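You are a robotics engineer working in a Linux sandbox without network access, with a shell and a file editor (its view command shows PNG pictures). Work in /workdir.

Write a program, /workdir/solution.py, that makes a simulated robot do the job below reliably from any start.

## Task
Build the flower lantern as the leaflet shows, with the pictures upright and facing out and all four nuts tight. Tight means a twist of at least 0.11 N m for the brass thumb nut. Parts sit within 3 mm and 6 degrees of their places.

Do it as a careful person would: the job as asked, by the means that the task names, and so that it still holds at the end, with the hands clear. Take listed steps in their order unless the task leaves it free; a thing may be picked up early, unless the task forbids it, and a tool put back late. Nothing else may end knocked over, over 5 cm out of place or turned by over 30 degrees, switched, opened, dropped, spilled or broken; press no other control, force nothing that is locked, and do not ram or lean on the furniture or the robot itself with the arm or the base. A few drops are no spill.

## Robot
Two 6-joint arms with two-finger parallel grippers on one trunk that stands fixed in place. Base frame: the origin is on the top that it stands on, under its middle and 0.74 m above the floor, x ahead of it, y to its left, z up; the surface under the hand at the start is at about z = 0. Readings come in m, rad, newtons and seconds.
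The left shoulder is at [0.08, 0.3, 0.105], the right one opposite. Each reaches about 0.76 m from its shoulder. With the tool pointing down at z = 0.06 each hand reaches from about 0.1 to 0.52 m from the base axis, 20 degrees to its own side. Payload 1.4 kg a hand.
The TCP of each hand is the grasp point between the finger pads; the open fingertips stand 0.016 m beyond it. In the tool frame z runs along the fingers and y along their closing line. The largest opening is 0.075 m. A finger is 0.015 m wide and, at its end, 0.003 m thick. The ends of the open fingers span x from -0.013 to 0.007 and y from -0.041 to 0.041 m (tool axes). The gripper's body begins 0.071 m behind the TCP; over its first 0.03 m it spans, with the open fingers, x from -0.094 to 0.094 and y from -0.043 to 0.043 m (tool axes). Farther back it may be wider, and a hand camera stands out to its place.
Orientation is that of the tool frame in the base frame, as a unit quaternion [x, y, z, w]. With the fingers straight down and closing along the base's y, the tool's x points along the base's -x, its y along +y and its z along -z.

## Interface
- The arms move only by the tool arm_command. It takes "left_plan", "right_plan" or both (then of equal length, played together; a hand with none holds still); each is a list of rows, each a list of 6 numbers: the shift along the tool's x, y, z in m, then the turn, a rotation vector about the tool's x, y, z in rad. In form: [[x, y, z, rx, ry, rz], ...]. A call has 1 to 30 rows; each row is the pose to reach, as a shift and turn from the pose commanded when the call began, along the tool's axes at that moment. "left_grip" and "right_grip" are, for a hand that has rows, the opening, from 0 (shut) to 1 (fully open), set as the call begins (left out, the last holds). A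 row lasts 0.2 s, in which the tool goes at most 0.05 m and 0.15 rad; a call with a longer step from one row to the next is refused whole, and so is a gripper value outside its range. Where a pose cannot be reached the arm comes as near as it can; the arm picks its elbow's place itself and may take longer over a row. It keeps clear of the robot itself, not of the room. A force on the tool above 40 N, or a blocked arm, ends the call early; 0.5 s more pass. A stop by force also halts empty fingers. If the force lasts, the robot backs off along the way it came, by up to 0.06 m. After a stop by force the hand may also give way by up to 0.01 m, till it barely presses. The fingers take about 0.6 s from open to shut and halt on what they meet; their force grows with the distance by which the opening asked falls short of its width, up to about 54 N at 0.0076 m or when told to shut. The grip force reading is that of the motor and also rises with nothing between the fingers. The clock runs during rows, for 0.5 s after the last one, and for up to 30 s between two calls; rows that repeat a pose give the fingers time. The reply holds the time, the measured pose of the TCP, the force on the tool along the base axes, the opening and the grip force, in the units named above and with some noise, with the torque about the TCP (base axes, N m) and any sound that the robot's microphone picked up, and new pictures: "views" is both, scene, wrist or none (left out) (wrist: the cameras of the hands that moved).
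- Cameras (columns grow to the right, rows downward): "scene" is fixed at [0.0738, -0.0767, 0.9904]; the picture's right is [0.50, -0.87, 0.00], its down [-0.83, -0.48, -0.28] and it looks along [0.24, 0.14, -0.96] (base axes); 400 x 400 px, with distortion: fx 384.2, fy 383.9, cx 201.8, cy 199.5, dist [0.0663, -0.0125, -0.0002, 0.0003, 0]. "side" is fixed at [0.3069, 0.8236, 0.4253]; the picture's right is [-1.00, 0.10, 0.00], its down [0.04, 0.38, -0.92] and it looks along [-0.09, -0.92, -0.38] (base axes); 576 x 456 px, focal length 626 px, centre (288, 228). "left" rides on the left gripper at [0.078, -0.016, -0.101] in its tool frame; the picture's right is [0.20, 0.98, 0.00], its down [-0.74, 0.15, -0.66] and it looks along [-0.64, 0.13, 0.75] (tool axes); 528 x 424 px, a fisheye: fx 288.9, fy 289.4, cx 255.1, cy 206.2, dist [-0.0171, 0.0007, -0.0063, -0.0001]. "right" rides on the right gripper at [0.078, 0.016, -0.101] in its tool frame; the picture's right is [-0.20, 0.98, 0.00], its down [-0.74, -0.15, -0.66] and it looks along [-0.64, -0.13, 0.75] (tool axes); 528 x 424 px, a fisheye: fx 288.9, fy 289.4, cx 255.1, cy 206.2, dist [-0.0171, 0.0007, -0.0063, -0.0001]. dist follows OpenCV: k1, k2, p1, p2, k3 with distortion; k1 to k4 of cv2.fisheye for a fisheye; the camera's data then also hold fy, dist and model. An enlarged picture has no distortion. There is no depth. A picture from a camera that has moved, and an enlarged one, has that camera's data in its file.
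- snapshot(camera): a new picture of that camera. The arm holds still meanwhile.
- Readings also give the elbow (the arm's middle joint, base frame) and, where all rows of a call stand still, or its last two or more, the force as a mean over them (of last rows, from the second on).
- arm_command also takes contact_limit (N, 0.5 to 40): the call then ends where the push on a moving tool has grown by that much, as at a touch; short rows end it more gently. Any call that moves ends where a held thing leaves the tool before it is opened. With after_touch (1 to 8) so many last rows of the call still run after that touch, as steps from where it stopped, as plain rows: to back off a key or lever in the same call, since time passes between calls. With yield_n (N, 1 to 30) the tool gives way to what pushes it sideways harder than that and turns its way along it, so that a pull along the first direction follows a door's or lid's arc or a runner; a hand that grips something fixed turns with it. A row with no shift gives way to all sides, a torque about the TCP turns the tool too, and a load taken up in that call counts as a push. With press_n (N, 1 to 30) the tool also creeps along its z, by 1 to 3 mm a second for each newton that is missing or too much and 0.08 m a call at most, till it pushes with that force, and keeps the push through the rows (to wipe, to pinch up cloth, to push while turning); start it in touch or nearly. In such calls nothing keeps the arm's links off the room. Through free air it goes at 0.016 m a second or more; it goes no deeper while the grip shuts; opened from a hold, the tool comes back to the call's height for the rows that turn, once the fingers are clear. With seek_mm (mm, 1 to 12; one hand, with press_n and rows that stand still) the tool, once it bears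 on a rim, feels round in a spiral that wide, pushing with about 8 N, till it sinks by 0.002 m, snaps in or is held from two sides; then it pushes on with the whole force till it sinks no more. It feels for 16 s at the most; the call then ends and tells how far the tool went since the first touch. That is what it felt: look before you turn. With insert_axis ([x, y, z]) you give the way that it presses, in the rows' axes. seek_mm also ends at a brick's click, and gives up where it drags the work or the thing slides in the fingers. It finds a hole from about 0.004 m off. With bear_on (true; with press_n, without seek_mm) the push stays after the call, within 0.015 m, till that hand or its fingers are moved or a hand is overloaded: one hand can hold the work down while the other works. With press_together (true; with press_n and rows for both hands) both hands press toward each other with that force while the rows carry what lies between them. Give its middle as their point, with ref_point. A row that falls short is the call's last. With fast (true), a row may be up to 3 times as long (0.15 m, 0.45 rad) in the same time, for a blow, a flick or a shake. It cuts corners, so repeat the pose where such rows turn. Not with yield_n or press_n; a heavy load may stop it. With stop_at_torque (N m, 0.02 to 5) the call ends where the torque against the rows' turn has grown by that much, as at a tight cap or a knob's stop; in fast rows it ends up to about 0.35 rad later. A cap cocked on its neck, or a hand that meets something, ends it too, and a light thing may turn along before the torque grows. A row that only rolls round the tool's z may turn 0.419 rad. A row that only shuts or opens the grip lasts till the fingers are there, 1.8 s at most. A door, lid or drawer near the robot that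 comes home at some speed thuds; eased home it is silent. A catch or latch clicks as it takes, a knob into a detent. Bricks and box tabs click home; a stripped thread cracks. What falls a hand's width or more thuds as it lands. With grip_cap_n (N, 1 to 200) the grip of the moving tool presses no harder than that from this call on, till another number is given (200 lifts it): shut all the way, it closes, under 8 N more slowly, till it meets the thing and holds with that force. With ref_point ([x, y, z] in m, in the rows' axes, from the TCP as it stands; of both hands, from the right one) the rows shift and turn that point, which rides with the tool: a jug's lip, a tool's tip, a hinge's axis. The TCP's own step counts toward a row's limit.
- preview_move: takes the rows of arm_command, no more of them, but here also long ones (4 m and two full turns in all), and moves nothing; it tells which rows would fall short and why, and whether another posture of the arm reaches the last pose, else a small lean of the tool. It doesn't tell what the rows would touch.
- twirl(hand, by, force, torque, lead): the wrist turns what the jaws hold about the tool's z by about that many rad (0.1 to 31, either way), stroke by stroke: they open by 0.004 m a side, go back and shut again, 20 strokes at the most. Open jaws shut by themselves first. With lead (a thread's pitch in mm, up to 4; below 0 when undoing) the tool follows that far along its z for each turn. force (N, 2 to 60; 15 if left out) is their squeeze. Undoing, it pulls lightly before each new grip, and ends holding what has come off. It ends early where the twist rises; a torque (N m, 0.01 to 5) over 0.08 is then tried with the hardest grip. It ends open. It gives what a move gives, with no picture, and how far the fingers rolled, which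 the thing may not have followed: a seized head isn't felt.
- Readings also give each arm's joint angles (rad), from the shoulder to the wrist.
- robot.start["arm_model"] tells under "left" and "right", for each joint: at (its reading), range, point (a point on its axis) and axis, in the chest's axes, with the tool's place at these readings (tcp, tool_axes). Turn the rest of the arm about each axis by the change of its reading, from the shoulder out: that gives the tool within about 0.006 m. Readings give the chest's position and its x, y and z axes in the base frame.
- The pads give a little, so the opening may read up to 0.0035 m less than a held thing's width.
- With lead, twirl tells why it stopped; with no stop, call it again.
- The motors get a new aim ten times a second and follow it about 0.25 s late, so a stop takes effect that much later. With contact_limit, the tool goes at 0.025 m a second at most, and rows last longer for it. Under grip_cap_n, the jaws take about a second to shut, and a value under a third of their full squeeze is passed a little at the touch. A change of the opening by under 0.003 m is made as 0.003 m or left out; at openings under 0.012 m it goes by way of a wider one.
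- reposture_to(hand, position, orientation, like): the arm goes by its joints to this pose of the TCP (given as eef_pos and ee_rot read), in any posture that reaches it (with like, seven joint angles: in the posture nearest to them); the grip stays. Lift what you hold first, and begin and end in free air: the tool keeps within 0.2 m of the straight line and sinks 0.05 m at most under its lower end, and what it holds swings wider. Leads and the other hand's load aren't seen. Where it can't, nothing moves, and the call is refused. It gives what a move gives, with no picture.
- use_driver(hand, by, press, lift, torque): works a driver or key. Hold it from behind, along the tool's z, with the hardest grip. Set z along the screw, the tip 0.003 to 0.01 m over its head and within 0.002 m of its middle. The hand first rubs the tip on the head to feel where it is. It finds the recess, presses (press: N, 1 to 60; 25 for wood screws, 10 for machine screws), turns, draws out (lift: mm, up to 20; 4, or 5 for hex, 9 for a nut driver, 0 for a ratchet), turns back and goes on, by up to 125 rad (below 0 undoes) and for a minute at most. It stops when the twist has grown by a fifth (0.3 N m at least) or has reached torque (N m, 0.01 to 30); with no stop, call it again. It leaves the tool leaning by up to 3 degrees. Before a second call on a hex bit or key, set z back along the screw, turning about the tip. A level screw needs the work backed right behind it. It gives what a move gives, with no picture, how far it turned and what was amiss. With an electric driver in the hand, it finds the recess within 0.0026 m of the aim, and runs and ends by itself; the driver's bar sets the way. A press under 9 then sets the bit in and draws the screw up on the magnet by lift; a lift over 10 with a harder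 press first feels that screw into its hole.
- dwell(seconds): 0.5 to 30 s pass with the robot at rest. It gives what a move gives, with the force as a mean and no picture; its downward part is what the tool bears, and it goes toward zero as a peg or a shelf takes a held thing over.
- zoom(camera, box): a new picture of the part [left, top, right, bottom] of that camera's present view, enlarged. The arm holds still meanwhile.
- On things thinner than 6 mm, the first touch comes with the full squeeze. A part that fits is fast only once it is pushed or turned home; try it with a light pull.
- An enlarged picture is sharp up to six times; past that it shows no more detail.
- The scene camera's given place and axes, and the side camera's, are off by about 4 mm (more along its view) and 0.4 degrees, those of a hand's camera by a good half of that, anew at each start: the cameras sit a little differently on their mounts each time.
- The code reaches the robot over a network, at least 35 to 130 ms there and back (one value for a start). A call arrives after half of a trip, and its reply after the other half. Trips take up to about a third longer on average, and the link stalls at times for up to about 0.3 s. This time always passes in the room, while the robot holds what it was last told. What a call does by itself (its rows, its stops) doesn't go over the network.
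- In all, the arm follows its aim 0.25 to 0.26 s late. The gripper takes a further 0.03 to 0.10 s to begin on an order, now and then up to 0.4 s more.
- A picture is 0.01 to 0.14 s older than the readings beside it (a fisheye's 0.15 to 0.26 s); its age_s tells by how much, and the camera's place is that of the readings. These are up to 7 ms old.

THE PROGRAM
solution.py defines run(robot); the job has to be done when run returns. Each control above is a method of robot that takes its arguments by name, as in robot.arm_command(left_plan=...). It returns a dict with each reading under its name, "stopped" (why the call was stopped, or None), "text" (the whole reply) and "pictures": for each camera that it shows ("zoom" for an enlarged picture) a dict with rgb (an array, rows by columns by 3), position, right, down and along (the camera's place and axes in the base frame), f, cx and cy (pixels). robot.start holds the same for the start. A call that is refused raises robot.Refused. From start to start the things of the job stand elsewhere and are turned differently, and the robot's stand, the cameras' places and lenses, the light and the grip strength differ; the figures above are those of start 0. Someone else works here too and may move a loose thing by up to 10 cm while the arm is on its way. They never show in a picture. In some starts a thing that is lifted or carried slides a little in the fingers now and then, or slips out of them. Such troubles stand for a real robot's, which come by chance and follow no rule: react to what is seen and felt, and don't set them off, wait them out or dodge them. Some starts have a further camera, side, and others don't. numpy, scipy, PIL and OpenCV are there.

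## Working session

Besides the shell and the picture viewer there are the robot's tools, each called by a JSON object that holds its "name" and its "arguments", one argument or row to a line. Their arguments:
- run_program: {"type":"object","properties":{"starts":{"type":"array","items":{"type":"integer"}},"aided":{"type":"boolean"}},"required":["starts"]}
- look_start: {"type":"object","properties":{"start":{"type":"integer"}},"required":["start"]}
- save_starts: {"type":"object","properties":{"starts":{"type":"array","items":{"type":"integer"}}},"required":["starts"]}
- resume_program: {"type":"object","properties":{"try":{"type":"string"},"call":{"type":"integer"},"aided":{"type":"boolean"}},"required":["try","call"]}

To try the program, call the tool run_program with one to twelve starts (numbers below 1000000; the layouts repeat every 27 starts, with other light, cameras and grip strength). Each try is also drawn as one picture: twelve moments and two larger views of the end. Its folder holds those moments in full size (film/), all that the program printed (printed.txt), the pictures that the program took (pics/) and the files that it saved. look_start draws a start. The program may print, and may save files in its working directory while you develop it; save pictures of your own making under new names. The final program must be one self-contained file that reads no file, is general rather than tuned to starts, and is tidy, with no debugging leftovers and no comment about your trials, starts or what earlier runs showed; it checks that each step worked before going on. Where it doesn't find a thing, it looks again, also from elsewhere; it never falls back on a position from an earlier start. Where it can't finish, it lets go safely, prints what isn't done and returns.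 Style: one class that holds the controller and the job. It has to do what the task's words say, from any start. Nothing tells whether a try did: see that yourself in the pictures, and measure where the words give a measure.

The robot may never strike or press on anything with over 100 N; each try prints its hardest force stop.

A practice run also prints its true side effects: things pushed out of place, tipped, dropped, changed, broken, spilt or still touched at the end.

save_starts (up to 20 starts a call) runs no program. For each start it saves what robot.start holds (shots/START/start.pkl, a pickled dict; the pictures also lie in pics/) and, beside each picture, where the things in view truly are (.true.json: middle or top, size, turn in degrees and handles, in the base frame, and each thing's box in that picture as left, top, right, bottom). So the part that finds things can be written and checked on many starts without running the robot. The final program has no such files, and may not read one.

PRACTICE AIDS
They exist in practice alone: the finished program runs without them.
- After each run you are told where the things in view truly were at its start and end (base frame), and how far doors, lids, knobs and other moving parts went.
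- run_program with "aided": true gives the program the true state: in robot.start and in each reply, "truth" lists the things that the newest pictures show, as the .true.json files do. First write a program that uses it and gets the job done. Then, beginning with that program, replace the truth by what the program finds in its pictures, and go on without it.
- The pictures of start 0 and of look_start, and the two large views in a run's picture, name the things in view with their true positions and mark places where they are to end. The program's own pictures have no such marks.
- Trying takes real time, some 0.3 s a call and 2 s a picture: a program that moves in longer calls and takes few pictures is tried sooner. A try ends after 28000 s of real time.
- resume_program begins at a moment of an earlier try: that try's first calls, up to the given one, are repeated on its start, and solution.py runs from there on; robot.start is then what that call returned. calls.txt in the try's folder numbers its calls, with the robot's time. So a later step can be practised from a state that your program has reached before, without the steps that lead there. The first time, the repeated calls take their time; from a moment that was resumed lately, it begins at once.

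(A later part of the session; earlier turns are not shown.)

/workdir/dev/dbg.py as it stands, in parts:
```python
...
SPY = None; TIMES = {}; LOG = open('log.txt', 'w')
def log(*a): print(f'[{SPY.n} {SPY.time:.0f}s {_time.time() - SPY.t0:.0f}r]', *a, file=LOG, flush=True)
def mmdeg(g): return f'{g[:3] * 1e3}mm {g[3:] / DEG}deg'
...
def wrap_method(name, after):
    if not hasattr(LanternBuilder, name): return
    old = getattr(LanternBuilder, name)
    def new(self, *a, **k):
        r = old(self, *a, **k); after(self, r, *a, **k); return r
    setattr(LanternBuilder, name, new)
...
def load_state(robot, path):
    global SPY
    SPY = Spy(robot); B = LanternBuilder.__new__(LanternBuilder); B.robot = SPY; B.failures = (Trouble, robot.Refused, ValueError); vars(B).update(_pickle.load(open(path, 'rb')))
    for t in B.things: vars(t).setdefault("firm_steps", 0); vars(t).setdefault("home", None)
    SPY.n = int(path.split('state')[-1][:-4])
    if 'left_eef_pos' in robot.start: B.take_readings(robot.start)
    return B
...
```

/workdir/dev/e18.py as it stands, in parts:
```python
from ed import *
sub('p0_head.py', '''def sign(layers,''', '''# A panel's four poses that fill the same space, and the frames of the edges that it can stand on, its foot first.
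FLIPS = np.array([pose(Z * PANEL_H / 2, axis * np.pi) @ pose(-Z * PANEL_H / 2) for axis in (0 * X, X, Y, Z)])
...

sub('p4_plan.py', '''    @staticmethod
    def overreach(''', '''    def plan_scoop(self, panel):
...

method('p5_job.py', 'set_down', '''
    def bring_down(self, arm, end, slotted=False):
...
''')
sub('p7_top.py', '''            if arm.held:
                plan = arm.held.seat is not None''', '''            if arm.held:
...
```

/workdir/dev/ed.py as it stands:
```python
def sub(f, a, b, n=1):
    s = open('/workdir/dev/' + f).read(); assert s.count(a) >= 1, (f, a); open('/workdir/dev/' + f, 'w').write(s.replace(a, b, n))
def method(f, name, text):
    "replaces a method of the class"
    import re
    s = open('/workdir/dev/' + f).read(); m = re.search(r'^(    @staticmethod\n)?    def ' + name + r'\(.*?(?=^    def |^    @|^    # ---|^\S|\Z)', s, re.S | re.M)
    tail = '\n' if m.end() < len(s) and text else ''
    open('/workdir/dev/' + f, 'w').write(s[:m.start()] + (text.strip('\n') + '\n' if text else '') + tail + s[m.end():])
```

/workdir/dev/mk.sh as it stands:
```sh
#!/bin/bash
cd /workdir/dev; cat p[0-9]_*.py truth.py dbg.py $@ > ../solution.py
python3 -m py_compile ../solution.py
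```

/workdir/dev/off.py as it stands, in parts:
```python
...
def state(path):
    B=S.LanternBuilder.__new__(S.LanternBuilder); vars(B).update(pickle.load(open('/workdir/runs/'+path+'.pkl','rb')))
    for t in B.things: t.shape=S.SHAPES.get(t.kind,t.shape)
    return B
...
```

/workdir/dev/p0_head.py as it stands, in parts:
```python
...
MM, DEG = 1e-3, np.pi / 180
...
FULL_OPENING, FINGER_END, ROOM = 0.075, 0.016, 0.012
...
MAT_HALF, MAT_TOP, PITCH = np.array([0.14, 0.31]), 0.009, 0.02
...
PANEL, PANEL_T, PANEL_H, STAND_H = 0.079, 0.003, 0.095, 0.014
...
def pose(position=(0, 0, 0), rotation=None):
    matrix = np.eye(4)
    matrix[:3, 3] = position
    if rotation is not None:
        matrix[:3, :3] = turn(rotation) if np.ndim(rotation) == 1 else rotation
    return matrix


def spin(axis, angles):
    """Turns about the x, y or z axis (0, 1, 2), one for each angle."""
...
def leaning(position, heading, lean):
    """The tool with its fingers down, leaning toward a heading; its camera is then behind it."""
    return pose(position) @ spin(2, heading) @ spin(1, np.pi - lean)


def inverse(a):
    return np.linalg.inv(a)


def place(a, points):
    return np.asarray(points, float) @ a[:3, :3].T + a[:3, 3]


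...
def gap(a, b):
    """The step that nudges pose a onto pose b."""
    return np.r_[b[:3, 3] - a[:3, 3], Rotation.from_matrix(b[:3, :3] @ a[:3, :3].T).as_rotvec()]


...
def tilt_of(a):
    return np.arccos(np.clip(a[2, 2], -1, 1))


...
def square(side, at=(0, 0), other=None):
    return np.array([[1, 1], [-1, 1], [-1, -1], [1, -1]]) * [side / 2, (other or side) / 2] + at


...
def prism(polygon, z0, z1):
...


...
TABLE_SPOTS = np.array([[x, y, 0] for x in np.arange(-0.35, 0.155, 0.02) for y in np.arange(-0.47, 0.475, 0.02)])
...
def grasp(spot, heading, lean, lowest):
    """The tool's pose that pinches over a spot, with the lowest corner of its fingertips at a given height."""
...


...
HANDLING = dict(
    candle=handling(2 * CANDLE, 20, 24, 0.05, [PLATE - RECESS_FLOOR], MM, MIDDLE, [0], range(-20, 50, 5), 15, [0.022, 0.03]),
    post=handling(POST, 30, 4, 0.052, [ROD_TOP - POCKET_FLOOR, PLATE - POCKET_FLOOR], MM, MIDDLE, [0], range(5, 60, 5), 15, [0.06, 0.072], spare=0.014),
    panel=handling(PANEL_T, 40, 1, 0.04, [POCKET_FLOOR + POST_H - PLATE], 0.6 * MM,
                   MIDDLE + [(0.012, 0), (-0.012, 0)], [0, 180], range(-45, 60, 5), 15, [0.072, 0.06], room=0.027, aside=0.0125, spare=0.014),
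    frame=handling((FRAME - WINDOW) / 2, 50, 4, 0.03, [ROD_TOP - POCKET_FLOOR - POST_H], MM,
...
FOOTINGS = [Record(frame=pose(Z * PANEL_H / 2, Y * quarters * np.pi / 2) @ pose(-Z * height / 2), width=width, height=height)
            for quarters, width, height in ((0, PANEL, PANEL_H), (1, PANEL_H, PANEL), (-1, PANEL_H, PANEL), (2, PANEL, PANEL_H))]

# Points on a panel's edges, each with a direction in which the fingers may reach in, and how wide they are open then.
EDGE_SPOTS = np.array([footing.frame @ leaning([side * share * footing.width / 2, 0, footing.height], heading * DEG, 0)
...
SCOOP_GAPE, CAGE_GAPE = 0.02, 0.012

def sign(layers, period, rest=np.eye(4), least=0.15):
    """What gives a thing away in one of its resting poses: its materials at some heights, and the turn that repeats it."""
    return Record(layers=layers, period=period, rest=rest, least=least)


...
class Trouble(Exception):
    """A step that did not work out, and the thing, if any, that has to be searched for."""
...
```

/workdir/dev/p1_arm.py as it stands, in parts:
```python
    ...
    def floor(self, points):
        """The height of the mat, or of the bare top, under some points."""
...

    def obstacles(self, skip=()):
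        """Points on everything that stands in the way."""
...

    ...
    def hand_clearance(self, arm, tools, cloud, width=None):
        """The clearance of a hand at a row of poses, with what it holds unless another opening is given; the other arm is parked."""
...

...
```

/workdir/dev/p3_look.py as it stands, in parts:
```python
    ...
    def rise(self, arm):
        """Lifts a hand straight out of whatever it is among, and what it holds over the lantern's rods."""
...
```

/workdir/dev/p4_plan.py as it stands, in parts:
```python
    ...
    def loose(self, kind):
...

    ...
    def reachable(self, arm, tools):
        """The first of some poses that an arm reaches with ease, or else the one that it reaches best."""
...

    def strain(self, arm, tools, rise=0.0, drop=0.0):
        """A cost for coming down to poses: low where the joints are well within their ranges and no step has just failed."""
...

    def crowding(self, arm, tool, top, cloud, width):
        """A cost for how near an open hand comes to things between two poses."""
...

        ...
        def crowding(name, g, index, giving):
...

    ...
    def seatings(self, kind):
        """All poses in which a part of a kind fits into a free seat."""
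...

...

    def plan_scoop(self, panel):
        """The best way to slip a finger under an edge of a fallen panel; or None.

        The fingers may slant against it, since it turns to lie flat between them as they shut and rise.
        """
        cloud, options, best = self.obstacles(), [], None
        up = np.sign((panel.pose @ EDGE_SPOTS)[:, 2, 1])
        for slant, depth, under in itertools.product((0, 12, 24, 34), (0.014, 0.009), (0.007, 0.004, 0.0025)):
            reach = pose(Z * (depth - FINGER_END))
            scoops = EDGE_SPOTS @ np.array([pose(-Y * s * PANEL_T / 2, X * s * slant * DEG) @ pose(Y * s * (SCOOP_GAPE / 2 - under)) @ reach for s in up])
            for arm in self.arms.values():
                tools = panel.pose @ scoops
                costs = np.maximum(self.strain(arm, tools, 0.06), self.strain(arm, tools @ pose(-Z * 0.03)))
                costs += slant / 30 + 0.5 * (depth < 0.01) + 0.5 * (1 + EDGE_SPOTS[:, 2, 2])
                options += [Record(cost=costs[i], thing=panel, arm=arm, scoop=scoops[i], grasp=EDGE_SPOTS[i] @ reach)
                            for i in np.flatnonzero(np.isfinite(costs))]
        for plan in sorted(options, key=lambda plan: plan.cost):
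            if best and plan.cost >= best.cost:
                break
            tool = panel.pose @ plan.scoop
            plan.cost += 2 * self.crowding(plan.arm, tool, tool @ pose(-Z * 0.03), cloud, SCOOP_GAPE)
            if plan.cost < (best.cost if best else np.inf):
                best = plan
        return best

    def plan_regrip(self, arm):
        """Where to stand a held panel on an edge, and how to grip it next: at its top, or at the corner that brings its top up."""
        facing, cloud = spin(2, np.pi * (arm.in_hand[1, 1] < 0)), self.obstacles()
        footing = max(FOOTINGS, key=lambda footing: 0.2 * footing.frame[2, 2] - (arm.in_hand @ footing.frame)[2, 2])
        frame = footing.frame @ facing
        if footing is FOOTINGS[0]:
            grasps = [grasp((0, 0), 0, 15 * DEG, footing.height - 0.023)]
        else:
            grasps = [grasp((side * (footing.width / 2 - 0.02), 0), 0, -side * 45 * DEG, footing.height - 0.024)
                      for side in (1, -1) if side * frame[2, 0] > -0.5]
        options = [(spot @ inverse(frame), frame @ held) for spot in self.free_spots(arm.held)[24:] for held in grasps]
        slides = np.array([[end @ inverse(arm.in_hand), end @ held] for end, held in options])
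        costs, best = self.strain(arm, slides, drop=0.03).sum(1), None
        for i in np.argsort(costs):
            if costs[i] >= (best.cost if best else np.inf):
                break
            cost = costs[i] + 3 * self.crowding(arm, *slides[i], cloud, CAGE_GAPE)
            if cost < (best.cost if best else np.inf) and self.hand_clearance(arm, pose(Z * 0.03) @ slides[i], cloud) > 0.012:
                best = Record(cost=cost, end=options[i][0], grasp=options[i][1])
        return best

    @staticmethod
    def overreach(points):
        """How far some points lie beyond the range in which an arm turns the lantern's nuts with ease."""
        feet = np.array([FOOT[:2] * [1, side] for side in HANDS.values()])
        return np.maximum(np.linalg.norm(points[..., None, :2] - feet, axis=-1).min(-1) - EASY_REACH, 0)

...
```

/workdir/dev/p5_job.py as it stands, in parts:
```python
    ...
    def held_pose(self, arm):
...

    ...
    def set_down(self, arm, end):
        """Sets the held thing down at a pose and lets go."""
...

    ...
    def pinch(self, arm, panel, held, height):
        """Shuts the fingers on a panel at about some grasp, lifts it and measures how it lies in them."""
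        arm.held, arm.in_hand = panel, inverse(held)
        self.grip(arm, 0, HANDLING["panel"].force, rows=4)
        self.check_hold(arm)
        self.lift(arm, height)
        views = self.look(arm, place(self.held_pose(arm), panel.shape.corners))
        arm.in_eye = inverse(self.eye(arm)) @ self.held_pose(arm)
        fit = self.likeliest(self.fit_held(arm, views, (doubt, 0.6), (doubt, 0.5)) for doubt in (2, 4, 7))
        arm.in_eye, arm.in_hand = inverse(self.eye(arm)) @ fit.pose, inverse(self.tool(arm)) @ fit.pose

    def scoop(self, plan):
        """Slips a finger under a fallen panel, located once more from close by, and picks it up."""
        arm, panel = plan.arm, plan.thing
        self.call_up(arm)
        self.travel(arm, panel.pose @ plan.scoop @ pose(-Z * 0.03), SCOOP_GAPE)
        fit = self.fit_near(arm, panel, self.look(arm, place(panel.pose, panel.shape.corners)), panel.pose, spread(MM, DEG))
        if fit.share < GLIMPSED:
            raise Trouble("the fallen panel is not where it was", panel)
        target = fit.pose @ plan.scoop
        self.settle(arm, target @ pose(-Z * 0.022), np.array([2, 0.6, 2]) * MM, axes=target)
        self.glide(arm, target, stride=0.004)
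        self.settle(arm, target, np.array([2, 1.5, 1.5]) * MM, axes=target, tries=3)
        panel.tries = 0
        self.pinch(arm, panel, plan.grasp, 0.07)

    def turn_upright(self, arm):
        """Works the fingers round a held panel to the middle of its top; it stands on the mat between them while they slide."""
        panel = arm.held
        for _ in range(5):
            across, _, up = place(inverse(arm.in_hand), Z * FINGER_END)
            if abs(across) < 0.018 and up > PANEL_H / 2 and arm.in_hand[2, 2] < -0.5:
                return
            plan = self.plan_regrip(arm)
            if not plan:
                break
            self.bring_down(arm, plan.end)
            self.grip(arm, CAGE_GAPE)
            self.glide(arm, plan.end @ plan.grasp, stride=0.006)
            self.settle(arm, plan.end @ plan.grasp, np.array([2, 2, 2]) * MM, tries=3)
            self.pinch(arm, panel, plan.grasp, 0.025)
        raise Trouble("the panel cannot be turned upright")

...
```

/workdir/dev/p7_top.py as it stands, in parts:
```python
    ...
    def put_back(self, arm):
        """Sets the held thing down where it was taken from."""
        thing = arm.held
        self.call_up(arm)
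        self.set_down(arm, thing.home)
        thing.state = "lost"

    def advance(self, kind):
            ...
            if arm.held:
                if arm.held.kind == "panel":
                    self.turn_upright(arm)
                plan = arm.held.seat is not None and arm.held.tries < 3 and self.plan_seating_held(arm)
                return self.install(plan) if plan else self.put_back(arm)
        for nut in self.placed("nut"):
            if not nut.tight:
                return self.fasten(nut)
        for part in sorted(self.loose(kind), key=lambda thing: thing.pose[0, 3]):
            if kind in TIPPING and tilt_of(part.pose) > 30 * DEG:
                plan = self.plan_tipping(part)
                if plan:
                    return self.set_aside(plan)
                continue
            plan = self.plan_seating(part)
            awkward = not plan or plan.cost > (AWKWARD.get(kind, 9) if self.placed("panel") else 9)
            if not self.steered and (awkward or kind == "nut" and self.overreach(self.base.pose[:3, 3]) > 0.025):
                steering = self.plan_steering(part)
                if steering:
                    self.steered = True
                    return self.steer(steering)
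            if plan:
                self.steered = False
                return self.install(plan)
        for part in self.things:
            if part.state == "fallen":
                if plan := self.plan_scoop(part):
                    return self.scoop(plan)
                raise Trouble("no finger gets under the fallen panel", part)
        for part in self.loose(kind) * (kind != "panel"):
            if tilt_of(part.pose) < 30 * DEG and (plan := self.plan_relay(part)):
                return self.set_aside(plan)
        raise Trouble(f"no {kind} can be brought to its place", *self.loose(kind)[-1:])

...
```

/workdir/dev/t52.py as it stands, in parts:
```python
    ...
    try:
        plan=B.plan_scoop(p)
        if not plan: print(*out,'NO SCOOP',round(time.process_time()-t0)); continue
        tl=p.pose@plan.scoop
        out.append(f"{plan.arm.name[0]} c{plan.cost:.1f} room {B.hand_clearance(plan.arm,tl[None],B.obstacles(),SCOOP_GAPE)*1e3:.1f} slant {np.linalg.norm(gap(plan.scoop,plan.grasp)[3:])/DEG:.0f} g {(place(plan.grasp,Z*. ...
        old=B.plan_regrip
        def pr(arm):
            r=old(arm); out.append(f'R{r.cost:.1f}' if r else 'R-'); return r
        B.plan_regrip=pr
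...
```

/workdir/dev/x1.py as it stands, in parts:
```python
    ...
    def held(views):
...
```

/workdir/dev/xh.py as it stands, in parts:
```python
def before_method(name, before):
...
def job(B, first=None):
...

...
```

View /workdir/runs/037_start187/film.png

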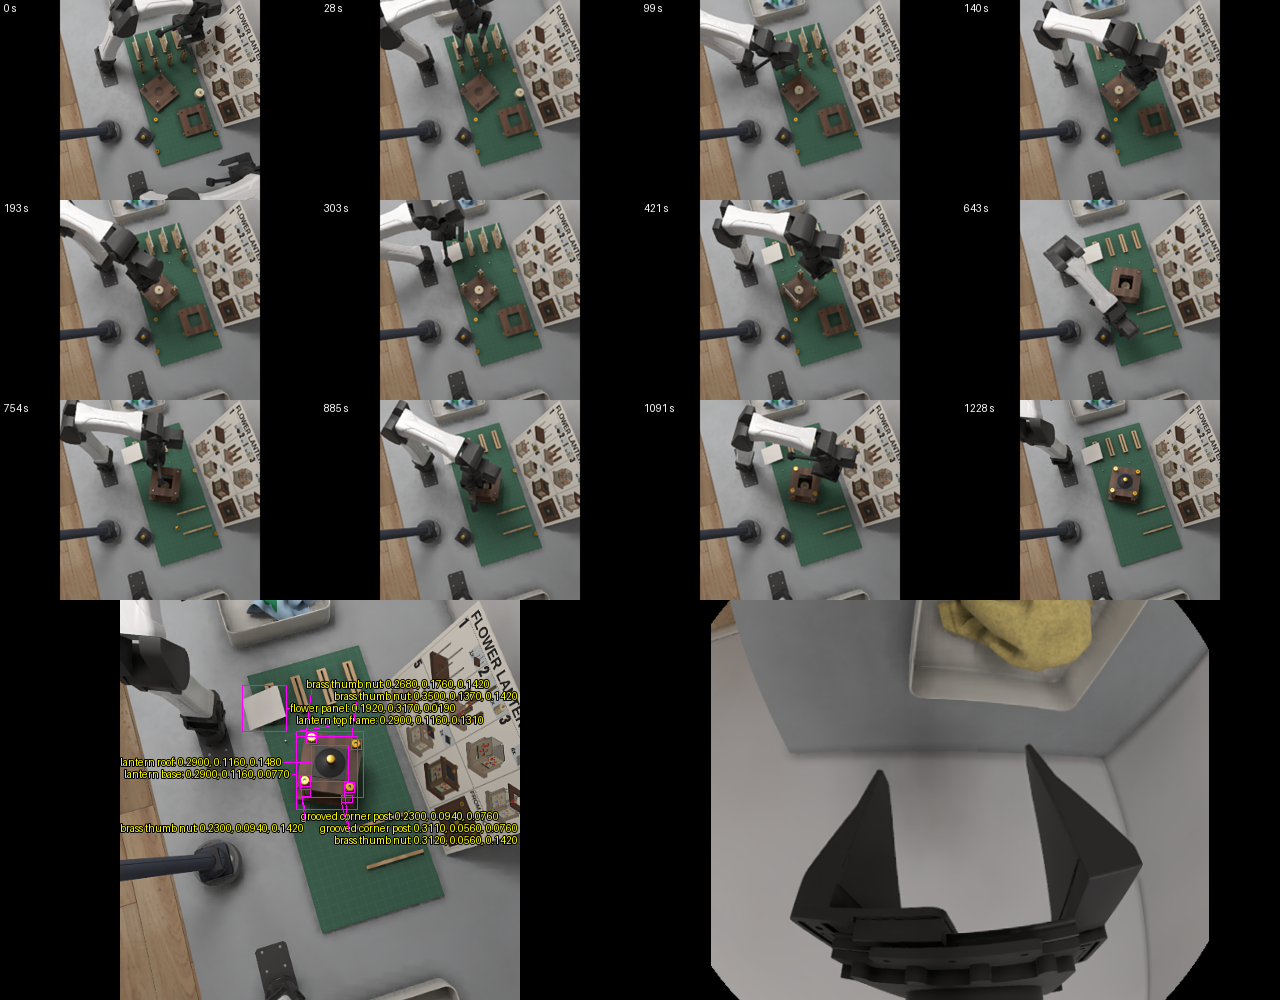

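```bash
cd /workdir/dev; cat > e19.py <<'E'
from ed import *
s=open('p0_head.py').read()
a=s.index("# Points on a panel's edges"); b=s.index("def sign(")
s=s[:a]+'''# The tool's poses with the fingertips at points of a panel's edges; how wide the fingers are open to slide along it.
EDGE_SPOTS = np.array([footing.frame @ leaning([share * footing.width, 0, footing.height], heading * DEG, 0)
                       for footing, heading, share in itertools.product(FOOTINGS, (0, 180), (0, 0.2, -0.2, 0.37, -0.37))])
CAGE_GAPE = 0.012


'''+s[b:]
open('p0_head.py','w').write(s)
method('p4_plan.py','plan_scoop','''
    def plan_scoop(self, panel):
        """The best way to hook a finger under an edge of a fallen panel; or None.

        The fingers may slant against it, since it turns to lie flat between them as they shut and rise.
        """
        cloud, options, best = self.obstacles([panel]), [], None
        upward = np.sign((panel.pose @ EDGE_SPOTS)[:, 2, 1])
        for slant, (depth, under) in itertools.product(np.arange(0, 61, 12) * DEG, ((0.012, 0.005), (0.009, 0.004), (0.006, 0.003))):
            reach, gape = pose(Z * (depth - FINGER_END)), depth * np.tan(slant) + PANEL_T / np.cos(slant) + 2 * under
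            scoops = EDGE_SPOTS @ np.array([pose(-Y * up * PANEL_T / 2, X * up * slant) @ pose(Y * up * (gape / 2 - under))
                                            for up in upward]) @ reach
            for arm in self.arms.values():
                tools = panel.pose @ scoops
                costs = np.maximum(self.strain(arm, tools, PANEL_H), self.strain(arm, tools @ pose(-Z * 0.03)))
                costs += slant ** 2 + 0.015 / depth + 0.5 * EDGE_SPOTS[:, 2, 2]
                options += [Record(cost=costs[i], thing=panel, arm=arm, scoop=scoops[i], gape=gape, grasp=EDGE_SPOTS[i] @ reach)
                            for i in np.flatnonzero(np.isfinite(costs))]
        for plan in sorted(options, key=lambda plan: plan.cost):
            if best and plan.cost >= best.cost:
                break
            tool = panel.pose @ plan.scoop
            plan.cost += self.crowding(plan.arm, tool, tool @ pose(-Z * 0.03), cloud, plan.gape)
            if plan.cost < (best.cost if best else np.inf):
                best = plan
        return best
''')
method('p4_plan.py','plan_regrip','''
    def plan_regrip(self, arm):
        """Where to stand a held panel on an edge, and how to grip it next: at its top, or at the corner that brings its top up."""
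        cloud, spots = self.obstacles(), place(self.mat, TABLE_SPOTS[::5])
        footing = max(FOOTINGS, key=lambda footing: 0.2 * footing.frame[2, 2] - (arm.in_hand @ footing.frame)[2, 2])
        frame = footing.frame @ spin(2, np.pi * (arm.in_hand[1, 1] < 0))
        if footing is FOOTINGS[0]:
            grasps = [grasp((0, 0), 0, 15 * DEG, footing.height - 0.023)]
        else:
            grasps = [grasp((side * (footing.width / 2 - 0.02), 0), 0, -side * 45 * DEG, footing.height - 0.024)
                      for side in (1, -1) if side * frame[2, 0] > -0.5]
        spots[:, 2] = self.floor(spots)
        even = np.ptp([self.floor(spots + corner) for corner in prism(square(PANEL_H), 0, 0)], axis=0) == 0
        spots = spots[even & (KDTree(cloud[:, :2]).query(spots[:, :2])[0] > PANEL_H / 2 + ROOM)]
        ends = np.concatenate([pose(spot) @ spin(2, np.arange(0, 360, 15) * DEG) for spot in spots]) @ inverse(frame)
        slides = np.concatenate([np.stack([ends @ inverse(arm.in_hand), ends @ frame @ held], 1) for held in grasps])
        costs, best = self.strain(arm, slides, drop=0.03).sum(1) + np.tile(ends[:, 0, 3] < self.mat[0, 3] - MAT_HALF[0], len(grasps)), None
        for i in np.argsort(costs):
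            if costs[i] >= (best.cost if best else np.inf):
                break
            if self.hand_clearance(arm, slides[i], cloud) > ROOM:
                cost = costs[i] + 3 * self.crowding(arm, *slides[i], cloud, 2 * CAGE_GAPE)
                if cost < (best.cost if best else np.inf):
                    best = Record(cost=cost, end=ends[i % len(ends)], grasp=frame @ grasps[i // len(ends)])
        return best
''')
sub('p5_job.py',"pose(-Z * 0.03), SCOOP_GAPE)","pose(-Z * 0.03), plan.gape)")
sub('p5_job.py',"self.pinch(arm, panel, plan.grasp, 0.07)","self.pinch(arm, panel, plan.grasp, PANEL_H)")
sub('p5_job.py',"and up > PANEL_H / 2 and","and PANEL_H / 2 < up < PANEL_H - 0.013 and")
sub('p5_job.py',"(doubt, 0.6), (doubt, 0.5))","(doubt, 0.8), (doubt, 1.2))")
sub('t52.py',"B.obstacles(),SCOOP_GAPE)","B.obstacles([p]),plan.gape)")
E
python3 e19.py; (python3 t52.py 5 25 8 > a.txt 2>&1 &  python3 t52.py 5 2 1 > b.txt 2>&1; wait); cat a.txt b.txt
```

```text
25/0 at [381. 287.  24.] tilt 0 n 90 l c5.6 room 3.9 slant 60 g [0. 6.] 1s R- FAIL Trouble('the panel cannot be turned upright')turn_upright:1643 1s
25/1 at [385. 306.  24.] tilt 0 n 90 l c3.6 room 4.4 slant 60 g [30. 48.] 1s R- FAIL Trouble('the panel cannot be turned upright')turn_upright:1643 1s
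25/2 at [386. 283.  24.] tilt 0 n 90 l c3.6 room 4.4 slant 60 g [30. 48.] 0s R- FAIL Trouble('the panel cannot be turned upright')turn_upright:1643 1s
25/3 at [240. 294.  24.] tilt 0 n 90 l c5.2 room 3.7 slant 60 g [-34.  28.] 0s R- FAIL Trouble('the panel cannot be turned upright')turn_upright:1643 1s
25/4 at [260. 287.  24.] tilt 0 n 90 l c4.2 room 3.8 slant 60 g [-30.  12.] 0s R- FAIL Trouble('the panel cannot be turned upright')turn_upright:1643 1s
8/0 at [252. -43.  21.] tilt 19 n 71 r c2.5 room 8.9 slant 60 g [27. 12.] 0s R- FAIL Trouble('the panel cannot be turned upright')turn_upright:1643 1s
8/1 at [308. -33.  24.] tilt 0 n 90 l c2.9 room 4.7 slant 48 g [29. 86.] 0s R- FAIL Trouble('the panel cannot be turned upright')turn_upright:1643 1s
8/2 at [369. -26.  24.] tilt 0 n 90 l c3.4 room 4.2 slant 36 g [-29.   9.] 1s R- FAIL Trouble('the panel cannot be turned upright')turn_upright:1643 1s
8/3 at [500. -43.  17.] tilt 16 n 74 l c3.6 room 5.6 slant 60 g [29. 12.] 1s R- FAIL Trouble('the panel cannot be turned upright')turn_upright:1643 1s
8/4 at [377. -70.  23.] tilt 13 n 77 l c2.6 room 4.4 slant 36 g [-27.  66.] 0s R- FAIL Trouble('the panel cannot be turned upright')turn_upright:1643 1s
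2/0 at [309. 274.  24.] tilt 0 n 90 l c5.3 room 3.0 slant 60 g [-34.  48.] 0s R- FAIL Trouble('the panel cannot be turned upright')turn_upright:1643 1s
2/1 at [370. 251.  24.] tilt 0 n 90 r c4.1 room 4.0 slant 60 g [30. 12.] 1s R- FAIL Trouble('the panel cannot be turned upright')turn_upright:1643 2s
2/2 at [236. 234.  17.] tilt 17 n 73 l c3.6 room 7.4 slant 60 g [29. 12.] 0s R- FAIL Trouble('the panel cannot be turned upright')turn_upright:1643 1s
2/3 at [364. 271.  24.] tilt 0 n 90 r c4.2 room 4.2 slant 36 g [-29.   9.] 1s R- FAIL Trouble('the panel cannot be turned upright')turn_upright:1643 2s
2/4 at [442. 244.  24.] tilt 0 n 90 l c3.6 room 4.4 slant 60 g [-30.  48.] 0s R- FAIL Trouble('the panel cannot be turned upright')turn_upright:1643 1s
1/0 at [499. -39.  16.] tilt 16 n 74 r c4.1 room 3.6 slant 60 g [-29.  12.] 1s R- FAIL Trouble('the panel cannot be turned upright')turn_upright:1643 2s
1/1 at [364. -64.  24.] tilt 0 n 90 l c3.4 room 5.1 slant 36 g [16.  9.] 1s R- FAIL Trouble('the panel cannot be turned upright')turn_upright:1643 2s
1/2 at [296. -66.  24.] tilt 0 n 90 r c2.6 room 5.0 slant 36 g [16. 86.] 0s R- FAIL Trouble('the panel cannot be turned upright')turn_upright:1643 2s
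1/3 at [371. -34.  24.] tilt 0 n 90 l c3.6 room 4.2 slant 60 g [-30.  83.] 1s R- FAIL Trouble('the panel cannot be turned upright')turn_upright:1643 1s
1/4 at [438. -36.  24.] tilt 0 n 90 l c3.4 room 3.9 slant 48 g [-30.  28.] 0s R- FAIL Trouble('the panel cannot be turned upright')turn_upright:1643 1s
```

```bash
cd /workdir/dev; python3 - <<'E'
from ed import *
sub('p4_plan.py','''            if self.hand_clearance(arm, slides[i], cloud) > ROOM:
                cost = costs[i] + 3 * self.crowding(arm, *slides[i], cloud, 2 * CAGE_GAPE)
                if cost < (best.cost if best else np.inf):
                    best = Record(cost=cost, end=ends[i % len(ends)], grasp=frame @ grasps[i // len(ends)])
''','''            cost = costs[i] + 3 * self.crowding(arm, *slides[i], cloud, 2 * CAGE_GAPE)
            if cost < (best.cost if best else np.inf):
                best = Record(cost=cost, end=ends[i % len(ends)], grasp=frame @ grasps[i // len(ends)])
''')
sub('t52.py',"out.append(f'R{r.cost:.1f}' if r","out.append(f'R{r.cost:.1f}{(place(r.end,Z*.0475)[:2]*1e3).round()}' if r")
E
(python3 t52.py 5 25 8 > a.txt 2>&1 &  python3 t52.py 5 2 1 > b.txt 2>&1; wait); cat a.txt b.txt
```

```text
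25/0 at [381. 287.  24.] tilt 0 n 90 l c5.6 room 3.9 slant 60 g [0. 6.] 1s R2.1[125.  50.] R- FAIL Trouble('the panel cannot be turned upright')turn_upright:1642 2s
25/1 at [385. 306.  24.] tilt 0 n 90 l c3.6 room 4.4 slant 60 g [30. 48.] 1s R1.9[125.  50.] R2.7[-35. 130.] seat 0.7 placed 8s
25/2 at [386. 283.  24.] tilt 0 n 90 l c3.6 room 4.4 slant 60 g [30. 48.] 1s R2.3[  5. 110.] R0.4[ 245. -110.] no seat lost 13s
25/3 at [240. 294.  24.] tilt 0 n 90 l c5.2 room 3.7 slant 60 g [-34.  28.] 0s R2.2[125.  50.] R2.8[ 65. 130.] no seat lost 4s
25/4 at [260. 287.  24.] tilt 0 n 90 l c4.2 room 3.8 slant 60 g [-30.  12.] 0s R2.4[125.  50.] R2.5[-35. 130.] no seat lost 9s
8/0 at [252. -43.  21.] tilt 19 n 71 r c2.5 room 8.9 slant 60 g [27. 12.] 0s R1.5[179.   6.] R2.2[  90. -552.] no seat FAIL Trouble('a pose is out of reach')advance:2070 put_back:2058 set_down:1575 bring_down:1563 travel:720 3s
8/1 at [308. -33.  24.] tilt 0 n 90 l c2.9 room 4.7 slant 48 g [29. 86.] 0s R1.6[139.  27.] no seat lost 1s
8/2 at [369. -26.  24.] tilt 0 n 90 l c3.4 room 4.2 slant 36 g [-29.   9.] 0s R1.7[158. -33.] R- FAIL Trouble('the panel cannot be turned upright')turn_upright:1642 1s
8/3 at [500. -43.  17.] tilt 16 n 74 l c3.6 room 5.6 slant 60 g [29. 12.] 0s R1.7[158. -33.] R- FAIL Trouble('the panel cannot be turned upright')turn_upright:1642 1s
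8/4 at [377. -70.  23.] tilt 13 n 77 l c2.6 room 4.4 slant 36 g [-27.  66.] 0s R2.1[158. -33.] R1.3[ 157. -133.] no seat lost 1s
2/0 at [309. 274.  24.] tilt 0 n 90 l c5.3 room 3.0 slant 60 g [-34.  48.] 1s R2.2[175. 100.] R1.3[ 175. -100.] no seat lost 4s
2/1 at [370. 251.  24.] tilt 0 n 90 r c4.1 room 4.0 slant 60 g [30. 12.] 1s R1.8[115. -20.] R2.3[155. -40.] no seat FAIL Trouble('a pose is out of reach')advance:2070 put_back:2058 set_down:1575 bring_down:1563 travel:720 3s
2/2 at [236. 234.  17.] tilt 17 n 73 l c3.6 room 7.4 slant 60 g [29. 12.] 0s R1.9[135.  20.] R- FAIL Trouble('the panel cannot be turned upright')turn_upright:1642 1s
2/3 at [364. 271.  24.] tilt 0 n 90 r c4.2 room 4.2 slant 36 g [-29.   9.] 1s R1.5[135.  20.] R- FAIL Trouble('the panel cannot be turned upright')turn_upright:1642 2s
2/4 at [442. 244.  24.] tilt 0 n 90 l c3.6 room 4.4 slant 60 g [-30.  48.] 0s R2.2[175. 100.] R1.3[ 155. -140.] no seat lost 4s
1/0 at [499. -39.  16.] tilt 16 n 74 r c4.1 room 3.6 slant 60 g [-29.  12.] 1s R0.7[ 275. -500.] R3.4[  15. -520.] R1.2[ 295. -460.] seat 1.2 placed 4s
1/1 at [364. -64.  24.] tilt 0 n 90 l c3.4 room 5.1 slant 36 g [16.  9.] 0s R1.8[135.  20.] R- FAIL Trouble('the panel cannot be turned upright')turn_upright:1642 2s
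1/2 at [296. -66.  24.] tilt 0 n 90 r c2.6 room 5.0 slant 36 g [16. 86.] 0s R0.6[ 275. -500.] no seat lost 3s
1/3 at [371. -34.  24.] tilt 0 n 90 l c3.6 room 4.2 slant 60 g [-30.  83.] 1s R1.5[135. -80.] R2.2[115. -20.] no seat FAIL Trouble('a pose is out of reach')advance:2070 put_back:2058 set_down:1575 bring_down:1563 travel:720 2s
1/4 at [438. -36.  24.] tilt 0 n 90 l c3.4 room 3.9 slant 48 g [-30.  28.] 0s R2.1[155. -40.] R1.3[ 155. -140.] no seat lost 2s
```

```bash
cd /workdir/dev; cat > e20.py <<'E'
from ed import *
method('p4_plan.py','plan_regrip','''
    def plan_regrip(self, arm):
        """Where to stand a held panel on an edge, and how to grip it next: at its top, or on the way there; or None."""
        cloud, spots, how = self.obstacles(), place(self.mat, TABLE_SPOTS[::5]), HANDLING["panel"]
        footing = max(FOOTINGS, key=lambda footing: 0.2 * footing.frame[2, 2] - (arm.in_hand @ footing.frame)[2, 2])
        frame = footing.frame @ spin(2, np.pi * (arm.in_hand[1, 1] < 0))
        if footing is FOOTINGS[0]:
            grasps = frame @ np.array([grasp((0, 0), 0, lean * DEG, PANEL_H - 0.023) for lean in range(-30, 45, 10)])
            goals = np.r_[self.seatings("panel"), arm.held.home @ spin(2, [0, np.pi])]
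            later = self.strain(arm, goals @ grasps[:, None], drop=how.drop) + np.r_[np.zeros(len(goals) - 2), 2, 2]
            later = 2 * later.min(1)
        else:
            sides = [side for side in (1, -1) if side * frame[2, 0] > -0.5] + [0]
            grasps = frame @ np.array([grasp((side * (footing.width / 2 - 0.02), 0), 0, -side * 45 * DEG, footing.height - 0.024) for side in sides])
            later = 3 * (np.array(sides) == 0)
        spots[:, 2] = self.floor(spots)
        even = np.ptp([self.floor(spots + corner) for corner in prism(square(PANEL_H), 0, 0)], axis=0) == 0
        spots = spots[even & (KDTree(cloud[:, :2]).query(spots[:, :2])[0] > PANEL_H / 2 + ROOM)]
        ends = np.concatenate([pose(spot) @ spin(2, np.arange(0, 360, 15) * DEG) for spot in spots]) @ inverse(frame)
        before, after, best = ends @ inverse(arm.in_hand), ends @ grasps[:, None], None
        costs = self.strain(arm, before, drop=0.03) + self.strain(arm, after, drop=0.03) + later[:, None] + (self.floor(ends[:, :3, 3]) == 0)
        for g, e in sorted(np.argwhere(np.isfinite(costs)), key=lambda index: costs[tuple(index)]):
            if best and costs[g, e] >= best.cost:
                break
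            cost = costs[g, e] + 3 * self.crowding(arm, before[e], after[g, e], cloud, 2 * CAGE_GAPE)
            if cost < (best.cost if best else np.inf):
                best = Record(cost=cost, end=ends[e], grasp=grasps[g])
        return best
''')
sub('p4_plan.py',"                costs += slant ** 2 + 0.015 / depth + 0.5 * EDGE_SPOTS[:, 2, 2]\n","""                costs += slant ** 2 + 0.015 / depth + 0.5 * EDGE_SPOTS[:, 2, 2]
                costs += min(self.strain(arm, panel.home @ how.grasps, how.rise).min(), 5)
""")
sub('p4_plan.py',"cloud, options, best = self.obstacles([panel]), [], None","how, cloud, options, best = HANDLING[\"panel\"], self.obstacles([panel]), [], None")
sub('p7_top.py',"self.set_down(arm, thing.home)","self.set_down(arm, self.reachable(arm, thing.home @ spin(2, [0, np.pi]) @ inverse(arm.in_hand)) @ arm.in_hand)")
sub('p5_job.py',"for _ in range(5):\n            across","for _ in range(7):\n            across")
E
python3 e20.py
(python3 t52.py 5 25 8 > a.txt 2>&1 &  python3 t52.py 5 2 1 > b.txt 2>&1; wait); cat a.txt b.txt | cut -c1-260
```

```text
25/0 at [381. 287.  24.] tilt 0 n 90 l c6.1 room 3.9 slant 60 g [0. 6.] 0s R2.1[125.  50.] R5.4[  5. 110.] R2.2[125.  50.] R- FAIL Trouble('the panel cannot be turned upright')turn_upright:1647 8s
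25/1 at [385. 306.  24.] tilt 0 n 90 l c4.1 room 4.4 slant 60 g [30. 48.] 0s R1.9[125.  50.] R3.8[ 65. 130.] seat 0.4 placed 4s
25/2 at [386. 283.  24.] tilt 0 n 90 l c4.1 room 4.4 slant 60 g [30. 48.] 0s R2.3[  5. 110.] R- FAIL Trouble('the panel cannot be turned upright')turn_upright:1647 5s
25/3 at [240. 294.  24.] tilt 0 n 90 l c5.7 room 3.7 slant 60 g [-34.  28.] 1s R2.2[125.  50.] R- FAIL Trouble('the panel cannot be turned upright')turn_upright:1647 2s
25/4 at [260. 287.  24.] tilt 0 n 90 l c4.6 room 3.8 slant 60 g [-30.  12.] 1s R2.4[125.  50.] R- FAIL Trouble('the panel cannot be turned upright')turn_upright:1647 2s
8/0 at [252. -43.  21.] tilt 19 n 71 r c2.8 room 8.9 slant 60 g [27. 12.] 0s R1.5[179.   6.] R6.9[  90. -552.] no seat lost 5s
8/1 at [308. -33.  24.] tilt 0 n 90 l c3.1 room 4.7 slant 48 g [29. 86.] 1s R6.3[139.  27.] no seat lost 2s
8/2 at [369. -26.  24.] tilt 0 n 90 l c3.7 room 4.2 slant 36 g [-29.   9.] 1s R1.7[158. -33.] R5.2[158. -33.] R1.7[138. -73.] R- FAIL Trouble('the panel cannot be turned upright')turn_upright:1647 2s
8/3 at [500. -43.  17.] tilt 16 n 74 l c3.9 room 5.6 slant 60 g [29. 12.] 1s R1.7[158. -33.] R5.0[158. -33.] R1.5[138. -73.] R- FAIL Trouble('the panel cannot be turned upright')turn_upright:1647 2s
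8/4 at [377. -70.  23.] tilt 13 n 77 l c2.9 room 4.4 slant 36 g [-27.  66.] 0s R2.1[158. -33.] R5.8[ 176. -194.] no seat lost 2s
2/0 at [309. 274.  24.] tilt 0 n 90 l c5.9 room 3.0 slant 60 g [-34.  48.] 1s R2.2[175. 100.] R- FAIL Trouble('the panel cannot be turned upright')turn_upright:1647 2s
2/1 at [370. 251.  24.] tilt 0 n 90 r c4.3 room 4.0 slant 60 g [30. 12.] 1s R1.8[115. -20.] R- FAIL Trouble('the panel cannot be turned upright')turn_upright:1647 2s
2/2 at [236. 234.  17.] tilt 17 n 73 l c4.1 room 7.4 slant 60 g [29. 12.] 0s R1.9[135.  20.] R5.2[175. 100.] R1.5[155. -40.] R4.6[175. 100.] seat 0.7 placed 4s
2/3 at [364. 271.  24.] tilt 0 n 90 r c4.3 room 4.2 slant 36 g [-29.   9.] 1s R1.5[135.  20.] R5.0[115. -20.] R1.5[135.  20.] R- FAIL Trouble('the panel cannot be turned upright')turn_upright:1647 3s
2/4 at [442. 244.  24.] tilt 0 n 90 l c4.1 room 4.4 slant 60 g [-30.  48.] 1s R2.2[175. 100.] R- FAIL Trouble('the panel cannot be turned upright')turn_upright:1647 2s
1/0 at [499. -39.  16.] tilt 16 n 74 r c4.4 room 3.6 slant 60 g [-29.  12.] 1s R0.7[ 275. -500.] R3.4[  15. -520.] R1.9[ 275. -500.] seat 0.2 placed 4s
1/1 at [364. -64.  24.] tilt 0 n 90 l c3.6 room 5.1 slant 36 g [16.  9.] 1s R1.8[135.  20.] R5.1[155. -40.] R1.7[135. -80.] R8.4[175.   0.] no seat lost 4s
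1/2 at [296. -66.  24.] tilt 0 n 90 r c2.9 room 5.0 slant 36 g [16. 86.] 1s R5.4[ 275. -500.] no seat lost 4s
1/3 at [371. -34.  24.] tilt 0 n 90 l c3.9 room 4.2 slant 60 g [-30.  83.] 1s R1.5[135. -80.] R7.9[155. -40.] no seat lost 3s
1/4 at [438. -36.  24.] tilt 0 n 90 l c3.7 room 3.9 slant 48 g [-30.  28.] 1s R2.1[155. -40.] R5.0[ 275. -200.] no seat lost 2s
```

```bash
cd /workdir/dev; python3 - <<'E'
from ed import *
sub('p4_plan.py','''            goals = np.r_[self.seatings("panel"), arm.held.home @ spin(2, [0, np.pi])]
            later = self.strain(arm, goals @ grasps[:, None], drop=how.drop) + np.r_[np.zeros(len(goals) - 2), 2, 2]
            later = 2 * later.min(1)
''','''            later = np.minimum(self.strain(arm, self.seatings("panel") @ grasps[:, None], drop=how.drop).min(1),
                               self.strain(arm, arm.held.home @ spin(2, [0, np.pi]) @ grasps[:, None], drop=0.03).min(1) + 3)
''')
E
(python3 t52.py 5 25 8 > a.txt 2>&1 &  python3 t52.py 5 2 1 > b.txt 2>&1; wait); cat a.txt b.txt | cut -c1-260 | sed 's/.*g \[/[/'
```

```text
[0. 6.] 0s R2.1[125.  50.] R5.4[  5. 110.] R2.2[125.  50.] R5.2[ 245. -110.] no seat lost 10s
[30. 48.] 0s R1.9[125.  50.] R3.4[ 65. 130.] seat 0.4 placed 3s
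[30. 48.] 0s R2.3[  5. 110.] R4.0[ 245. -110.] no seat lost 13s
[-34.  28.] 1s R2.2[125.  50.] R5.1[ 245. -110.] no seat lost 5s
[-30.  12.] 1s R2.4[125.  50.] R5.2[ 245. -110.] no seat lost 5s
[27. 12.] 0s R1.5[179.   6.] R5.4[  90. -552.] no seat lost 4s
[29. 86.] 1s R4.9[139.  27.] no seat lost 2s
[-29.   9.] 1s R1.7[158. -33.] R5.2[158. -33.] R1.7[138. -73.] R6.0[119. -13.] no seat lost 3s
[29. 12.] 1s R1.7[158. -33.] R5.0[158. -33.] R1.5[138. -73.] R6.2[179.   6.] no seat lost 3s
[-27.  66.] 0s R2.1[158. -33.] R4.5[ 176. -194.] no seat lost 2s
[-34.  48.] 1s R2.2[175. 100.] R5.0[ 155. -140.] no seat lost 3s
[30. 12.] 1s R1.8[115. -20.] R- FAIL Trouble('the panel cannot be turned upright')turn_upright:1646 2s
[29. 12.] 0s R1.9[135.  20.] R5.2[175. 100.] R1.5[155. -40.] R3.7[175. 100.] seat 0.7 placed 4s
[-29.   9.] 1s R1.5[135.  20.] R5.0[115. -20.] R1.5[135.  20.] R- FAIL Trouble('the panel cannot be turned upright')turn_upright:1646 3s
[-30.  48.] 1s R2.2[175. 100.] R4.9[ 155. -140.] no seat lost 4s
[-29.  12.] 1s R0.7[ 275. -500.] R3.4[  15. -520.] R1.7[ 295. -460.] seat 0.4 placed 5s
[16.  9.] 1s R1.8[135.  20.] R5.1[155. -40.] R1.7[135. -80.] R5.8[115. -20.] no seat lost 4s
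[16. 86.] 0s R4.0[ 275. -500.] no seat lost 4s
[-30.  83.] 1s R1.5[135. -80.] R5.7[115. -20.] no seat lost 3s
[-30.  28.] 1s R2.1[155. -40.] R3.5[ 275. -200.] no seat lost 3s
```

```bash
cd /workdir/dev; python3 - <<'E'
from ed import *
sub('p4_plan.py','for lean in range(-30, 45, 10)])','for lean in range(-30, 55, 10)])')
sub('p7_top.py','''        for part in self.things:
            if part.state == "fallen":
                if plan := self.plan_scoop(part):
                    return self.scoop(plan)
                raise Trouble("no finger gets under the fallen panel", part)
''','')
sub('p7_top.py','''        for part in sorted(self.loose(kind), key''','''        for part in self.things:
            if part.state == "fallen" and (plan := self.plan_scoop(part)) and (plan.cost < 5 or not self.loose(kind)):
                return self.scoop(plan)
        for part in sorted(self.loose(kind), key''')
E
cat >> xh.py <<'E'
def _pt(B, p):
    ts = [t for t in getattr(SPY, 'truth', []) if t['name'].endswith('panel')]; at = B.held_pose(B.working) if p.state == 'held' else p.pose; c = place(at, Z * PANEL_H / 2)
    t = min(ts, key=lambda t: np.linalg.norm(t['centre'] - c)) if ts else None
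    return f"{p.state} {np.round(c * 1e3)} up {np.round(at[:3, 2], 2)} n {np.round(at[:3, 1], 2)} " + (f"T{np.round((c - t['centre']) * 1e3, 1)} tilt {tilt_of(at) / DEG:.1f}/{t['tilt']}" if t else '')
wrap_method('detect_fallen', lambda B, r, p: log('FALLEN?', _pt(B, p)))
before_method('scoop', lambda B, p: log('== SCOOP', p.arm.name, f'cost {p.cost:.1f} gape {p.gape * 1e3:.0f} slant {np.linalg.norm(gap(p.scoop, p.grasp)[3:]) / DEG:.0f}', place(p.grasp, Z * .016) * 1e3, _pt(B, p.thing)))
def _pinched(B, r, arm, p, held, h): B.plan_now = arm.in_hand; log('PINCHED', arm.opening, place(inverse(arm.in_hand), Z * .016) * 1e3, mmdeg(gap(inverse(held), arm.in_hand)), _pt(B, p))
wrap_method('pinch', _pinched)
wrap_method('plan_regrip', lambda B, r, arm: log('== REGRIP', r and (round(r.cost, 1), place(r.end, Z * .0475) * 1e3, place(r.grasp, Z * .016) * 1e3)))
E
cat > x13.py <<'E'
def run(robot):
    global VERBOSE
    VERBOSE = 2
    B = load_state(robot, '/workdir/runs/037_start187/state204.pkl')
    for t in B.things:
        if t.state == 'lost' and t.home is None: t.home = pose([.220, .325, .009], -Z * np.pi / 2)
    job(B, lambda: None)
E
cat dbg.py | head -80; python3 - <<'E'
from off import *
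B=state('037_start187/state204')
for t in B.things: print(t.kind,t.state,(t.pose[:3,3]*1e3).round(),getattr(t,'home',None) is not None)
E
```

```text
# ---- development only: logging
import time as _time, pickle as _pickle, os as _os, traceback as _tb
np.set_printoptions(precision=2, suppress=True, linewidth=200, sign=' ')
class Spy:
    def __init__(s, r): s.r = r; s.start = r.start; s.Refused = r.Refused; s.n = 0; s.last = r.start; s.t0 = _time.time(); s.time = 0; s.alltruth = []; s.truth = []
    def __getattr__(s, name):
        def f(**k):
            s.n += 1; t0 = _time.time(); rep = getattr(s.r, name)(**k); TIMES[name] = TIMES.get(name, 0) + _time.time() - t0
            s.truth = rep.get('truth', []) or getattr(s, 'truth', [])
            if name != 'zoom':
                s.last = rep if 'time_s' in rep else s.last; s.time = rep.get('time_s', s.time)
                if rep.get('stopped'): log('STOPPED', name, rep['stopped'])
                for l in rep['text'].split('\n'):
                    if not l.startswith(('left_', 'right_', 'chest', 'time_s', 'taken')) and 'joints allow' not in l and l.strip(): log('   TEXT', l[:260])
            return rep
        return f
SPY = None; TIMES = {}; LOG = open('log.txt', 'w')
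def log(*a): print(f'[{SPY.n} {SPY.time:.0f}s {_time.time() - SPY.t0:.0f}r]', *a, file=LOG, flush=True)
def mmdeg(g): return f'{g[:3] * 1e3}mm {g[3:] / DEG}deg'
def draw(B, view, items):
    im = np.clip(view.rgb * 1.2, 0, 255).astype(np.uint8)[..., ::-1].copy()
    for edges, at, bl in items:
        l = B.outline(view, edges, at, bl)
        if not l.shows.any(): continue
        o, c = B.match(view, l, 2.)
        for p, n, ok in zip(l.pixels[l.shows], l.normals[l.shows], (c > .4) & (abs(o) < 1.3)):
            t = n[::-1] * [1, -1] * 1.5
            cv2.line(im, tuple(((p - t) * 16).astype(int)), tuple(((p + t) * 16).astype(int)), (255, 255, 0) if ok else (0, 0, 255), 1, cv2.LINE_AA, 4)
    return im[::-1, ::-1].copy() if view.camera in HANDS else im
def wrap_method(name, after):
    if not hasattr(LanternBuilder, name): return
    old = getattr(LanternBuilder, name)
    def new(self, *a, **k):
        r = old(self, *a, **k); after(self, r, *a, **k); return r
    setattr(LanternBuilder, name, new)
VERBOSE = 1; SAVE = True
def _fit(B, r, thing, views, at, prior, edges=None, **k):
    if VERBOSE > 1 and (thing.state != 'lost' or r.share > .4): log('   fit', thing.kind, thing.state, mmdeg(gap(at, r.pose)), 'share', round(r.share, 2), r.count)
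    if SAVE and thing.state != 'lost':
        for v in views:
            if hasattr(v, 'n'):
                v.items[id(thing)] = (thing.shape.edges if edges is None else edges, r.pose, B.blockers(thing) + v.hand); PENDING[v.n] = (B, v)
PENDING = {}
def flush():
    _os.makedirs('dbg', exist_ok=True)
    for n, (B, v) in PENDING.items(): cv2.imwrite(f'dbg/{n:04d}.jpg', draw(B, v, v.items.values()))
    PENDING.clear()
def _zoom(B, v, *a, **k):
    flush()
    if v: v.n = SPY.n; v.items = {}
wrap_method('fit', _fit); wrap_method('zoom', _zoom)
def _grid(B, r, view, prior):
    if VERBOSE > 1: log('   grid', view.camera, *((mmdeg(gap(view.pose, r.pose)), round(r.share, 2), 'sd', np.sqrt(np.diag(inverse(r.information + np.eye(6))))[:3] * 1e3) if r else ('none',)))
wrap_method('fit_grid', _grid)
def _anch(old=LanternBuilder.anchor):
    def new(B, arm, view, fit, prior):
        n, eye = arm.anchors, view.pose; old(B, arm, view, fit, prior)
        if view.pose is not eye: log('anchor by edges', arm.name, arm.anchors > n, (B.eye(arm) - eye)[:3, 3] * 1e3)
    LanternBuilder.anchor = new
_anch()
def _cal(B, r, arm):
    sd = np.sqrt(np.diag(arm.cov)); log('calibrated', arm.name, 'foot', mmdeg(arm.error[FOOT_ERROR]), 'off', arm.error[OFFSET] / DEG, 'mount', mmdeg(arm.error[MOUNT]), 'sd', sd[MOUNT][:3] * 1e3, 'lash', arm.error[LASH] / DEG)
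wrap_method('calibrate', _cal)
def _settle(B, r, arm, *a, **k):
    if VERBOSE > 2: log('   settled', 'bias', arm.bias * 1e3, 'F', arm.force)
wrap_method('settle', _settle)
def begin(robot):
    global SPY
    SPY = Spy(robot); return LanternBuilder(SPY)
def by_truth(B):
    r = B.robot.snapshot(camera='scene'); t = B.robot.start['truth'] + r['truth']
    B.things = things_from_truth(B, list({(x['name'], round(x['centre'][0], 2), round(x['centre'][1], 2)): x for x in t}.values())); B.mat = mat_from(B.things); B.base = next(t for t in B.things if t.kind == 'base')
    log(len(B.things), 'things')
def save_state(B):
    flush(); _pickle.dump({k: v for k, v in vars(B).items() if k not in ('robot', 'failures')}, open(f'state{SPY.n}.pkl', 'wb')); log('STATE saved', {k: round(v) for k, v in TIMES.items()}, 'cpu', round(_time.process_time()))
def load_state(robot, path):
    global SPY
    SPY = Spy(robot); B = LanternBuilder.__new__(LanternBuilder); B.robot = SPY; B.failures = (Trouble, robot.Refused, ValueError); vars(B).update(_pickle.load(open(path, 'rb')))
    for t in B.things: vars(t).setdefault("firm_steps", 0); vars(t).setdefault("home", None)
base loose [258. 101.   9.] False
candle placed [257. 101.  26.] True
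post placed [318.  78.  26.] True
post placed [199. 125.  26.] True
post placed [281. 161.  26.] True
post placed [234.  42.  26.] True
panel loose [344. 321.   9.] False
panel loose [408. 321.   9.] False
panel lost [219. 319.  35.] True
panel loose [280. 321.   9.] False
frame loose [372. -64.  18.] False
nut loose [208. -14.   9.] False
nut loose [444. 151.   9.] False
nut loose [ 175. -147.    9.] False
nut loose [ 441. -147.    9.] False
roof loose [140. -72.   5.] False
peg fixed [280. 221.   9.] False
peg fixed [344. 221.   9.] False
peg fixed [408. 221.   9.] False
peg fixed [216. 221.   9.] False
rails fixed [374. -62.   9.] False
stand fixed [216. 321.   9.] False
```

```bash
cd /workdir/dev; ./mk.sh xh.py x13.py
```

```text
(no output)
```

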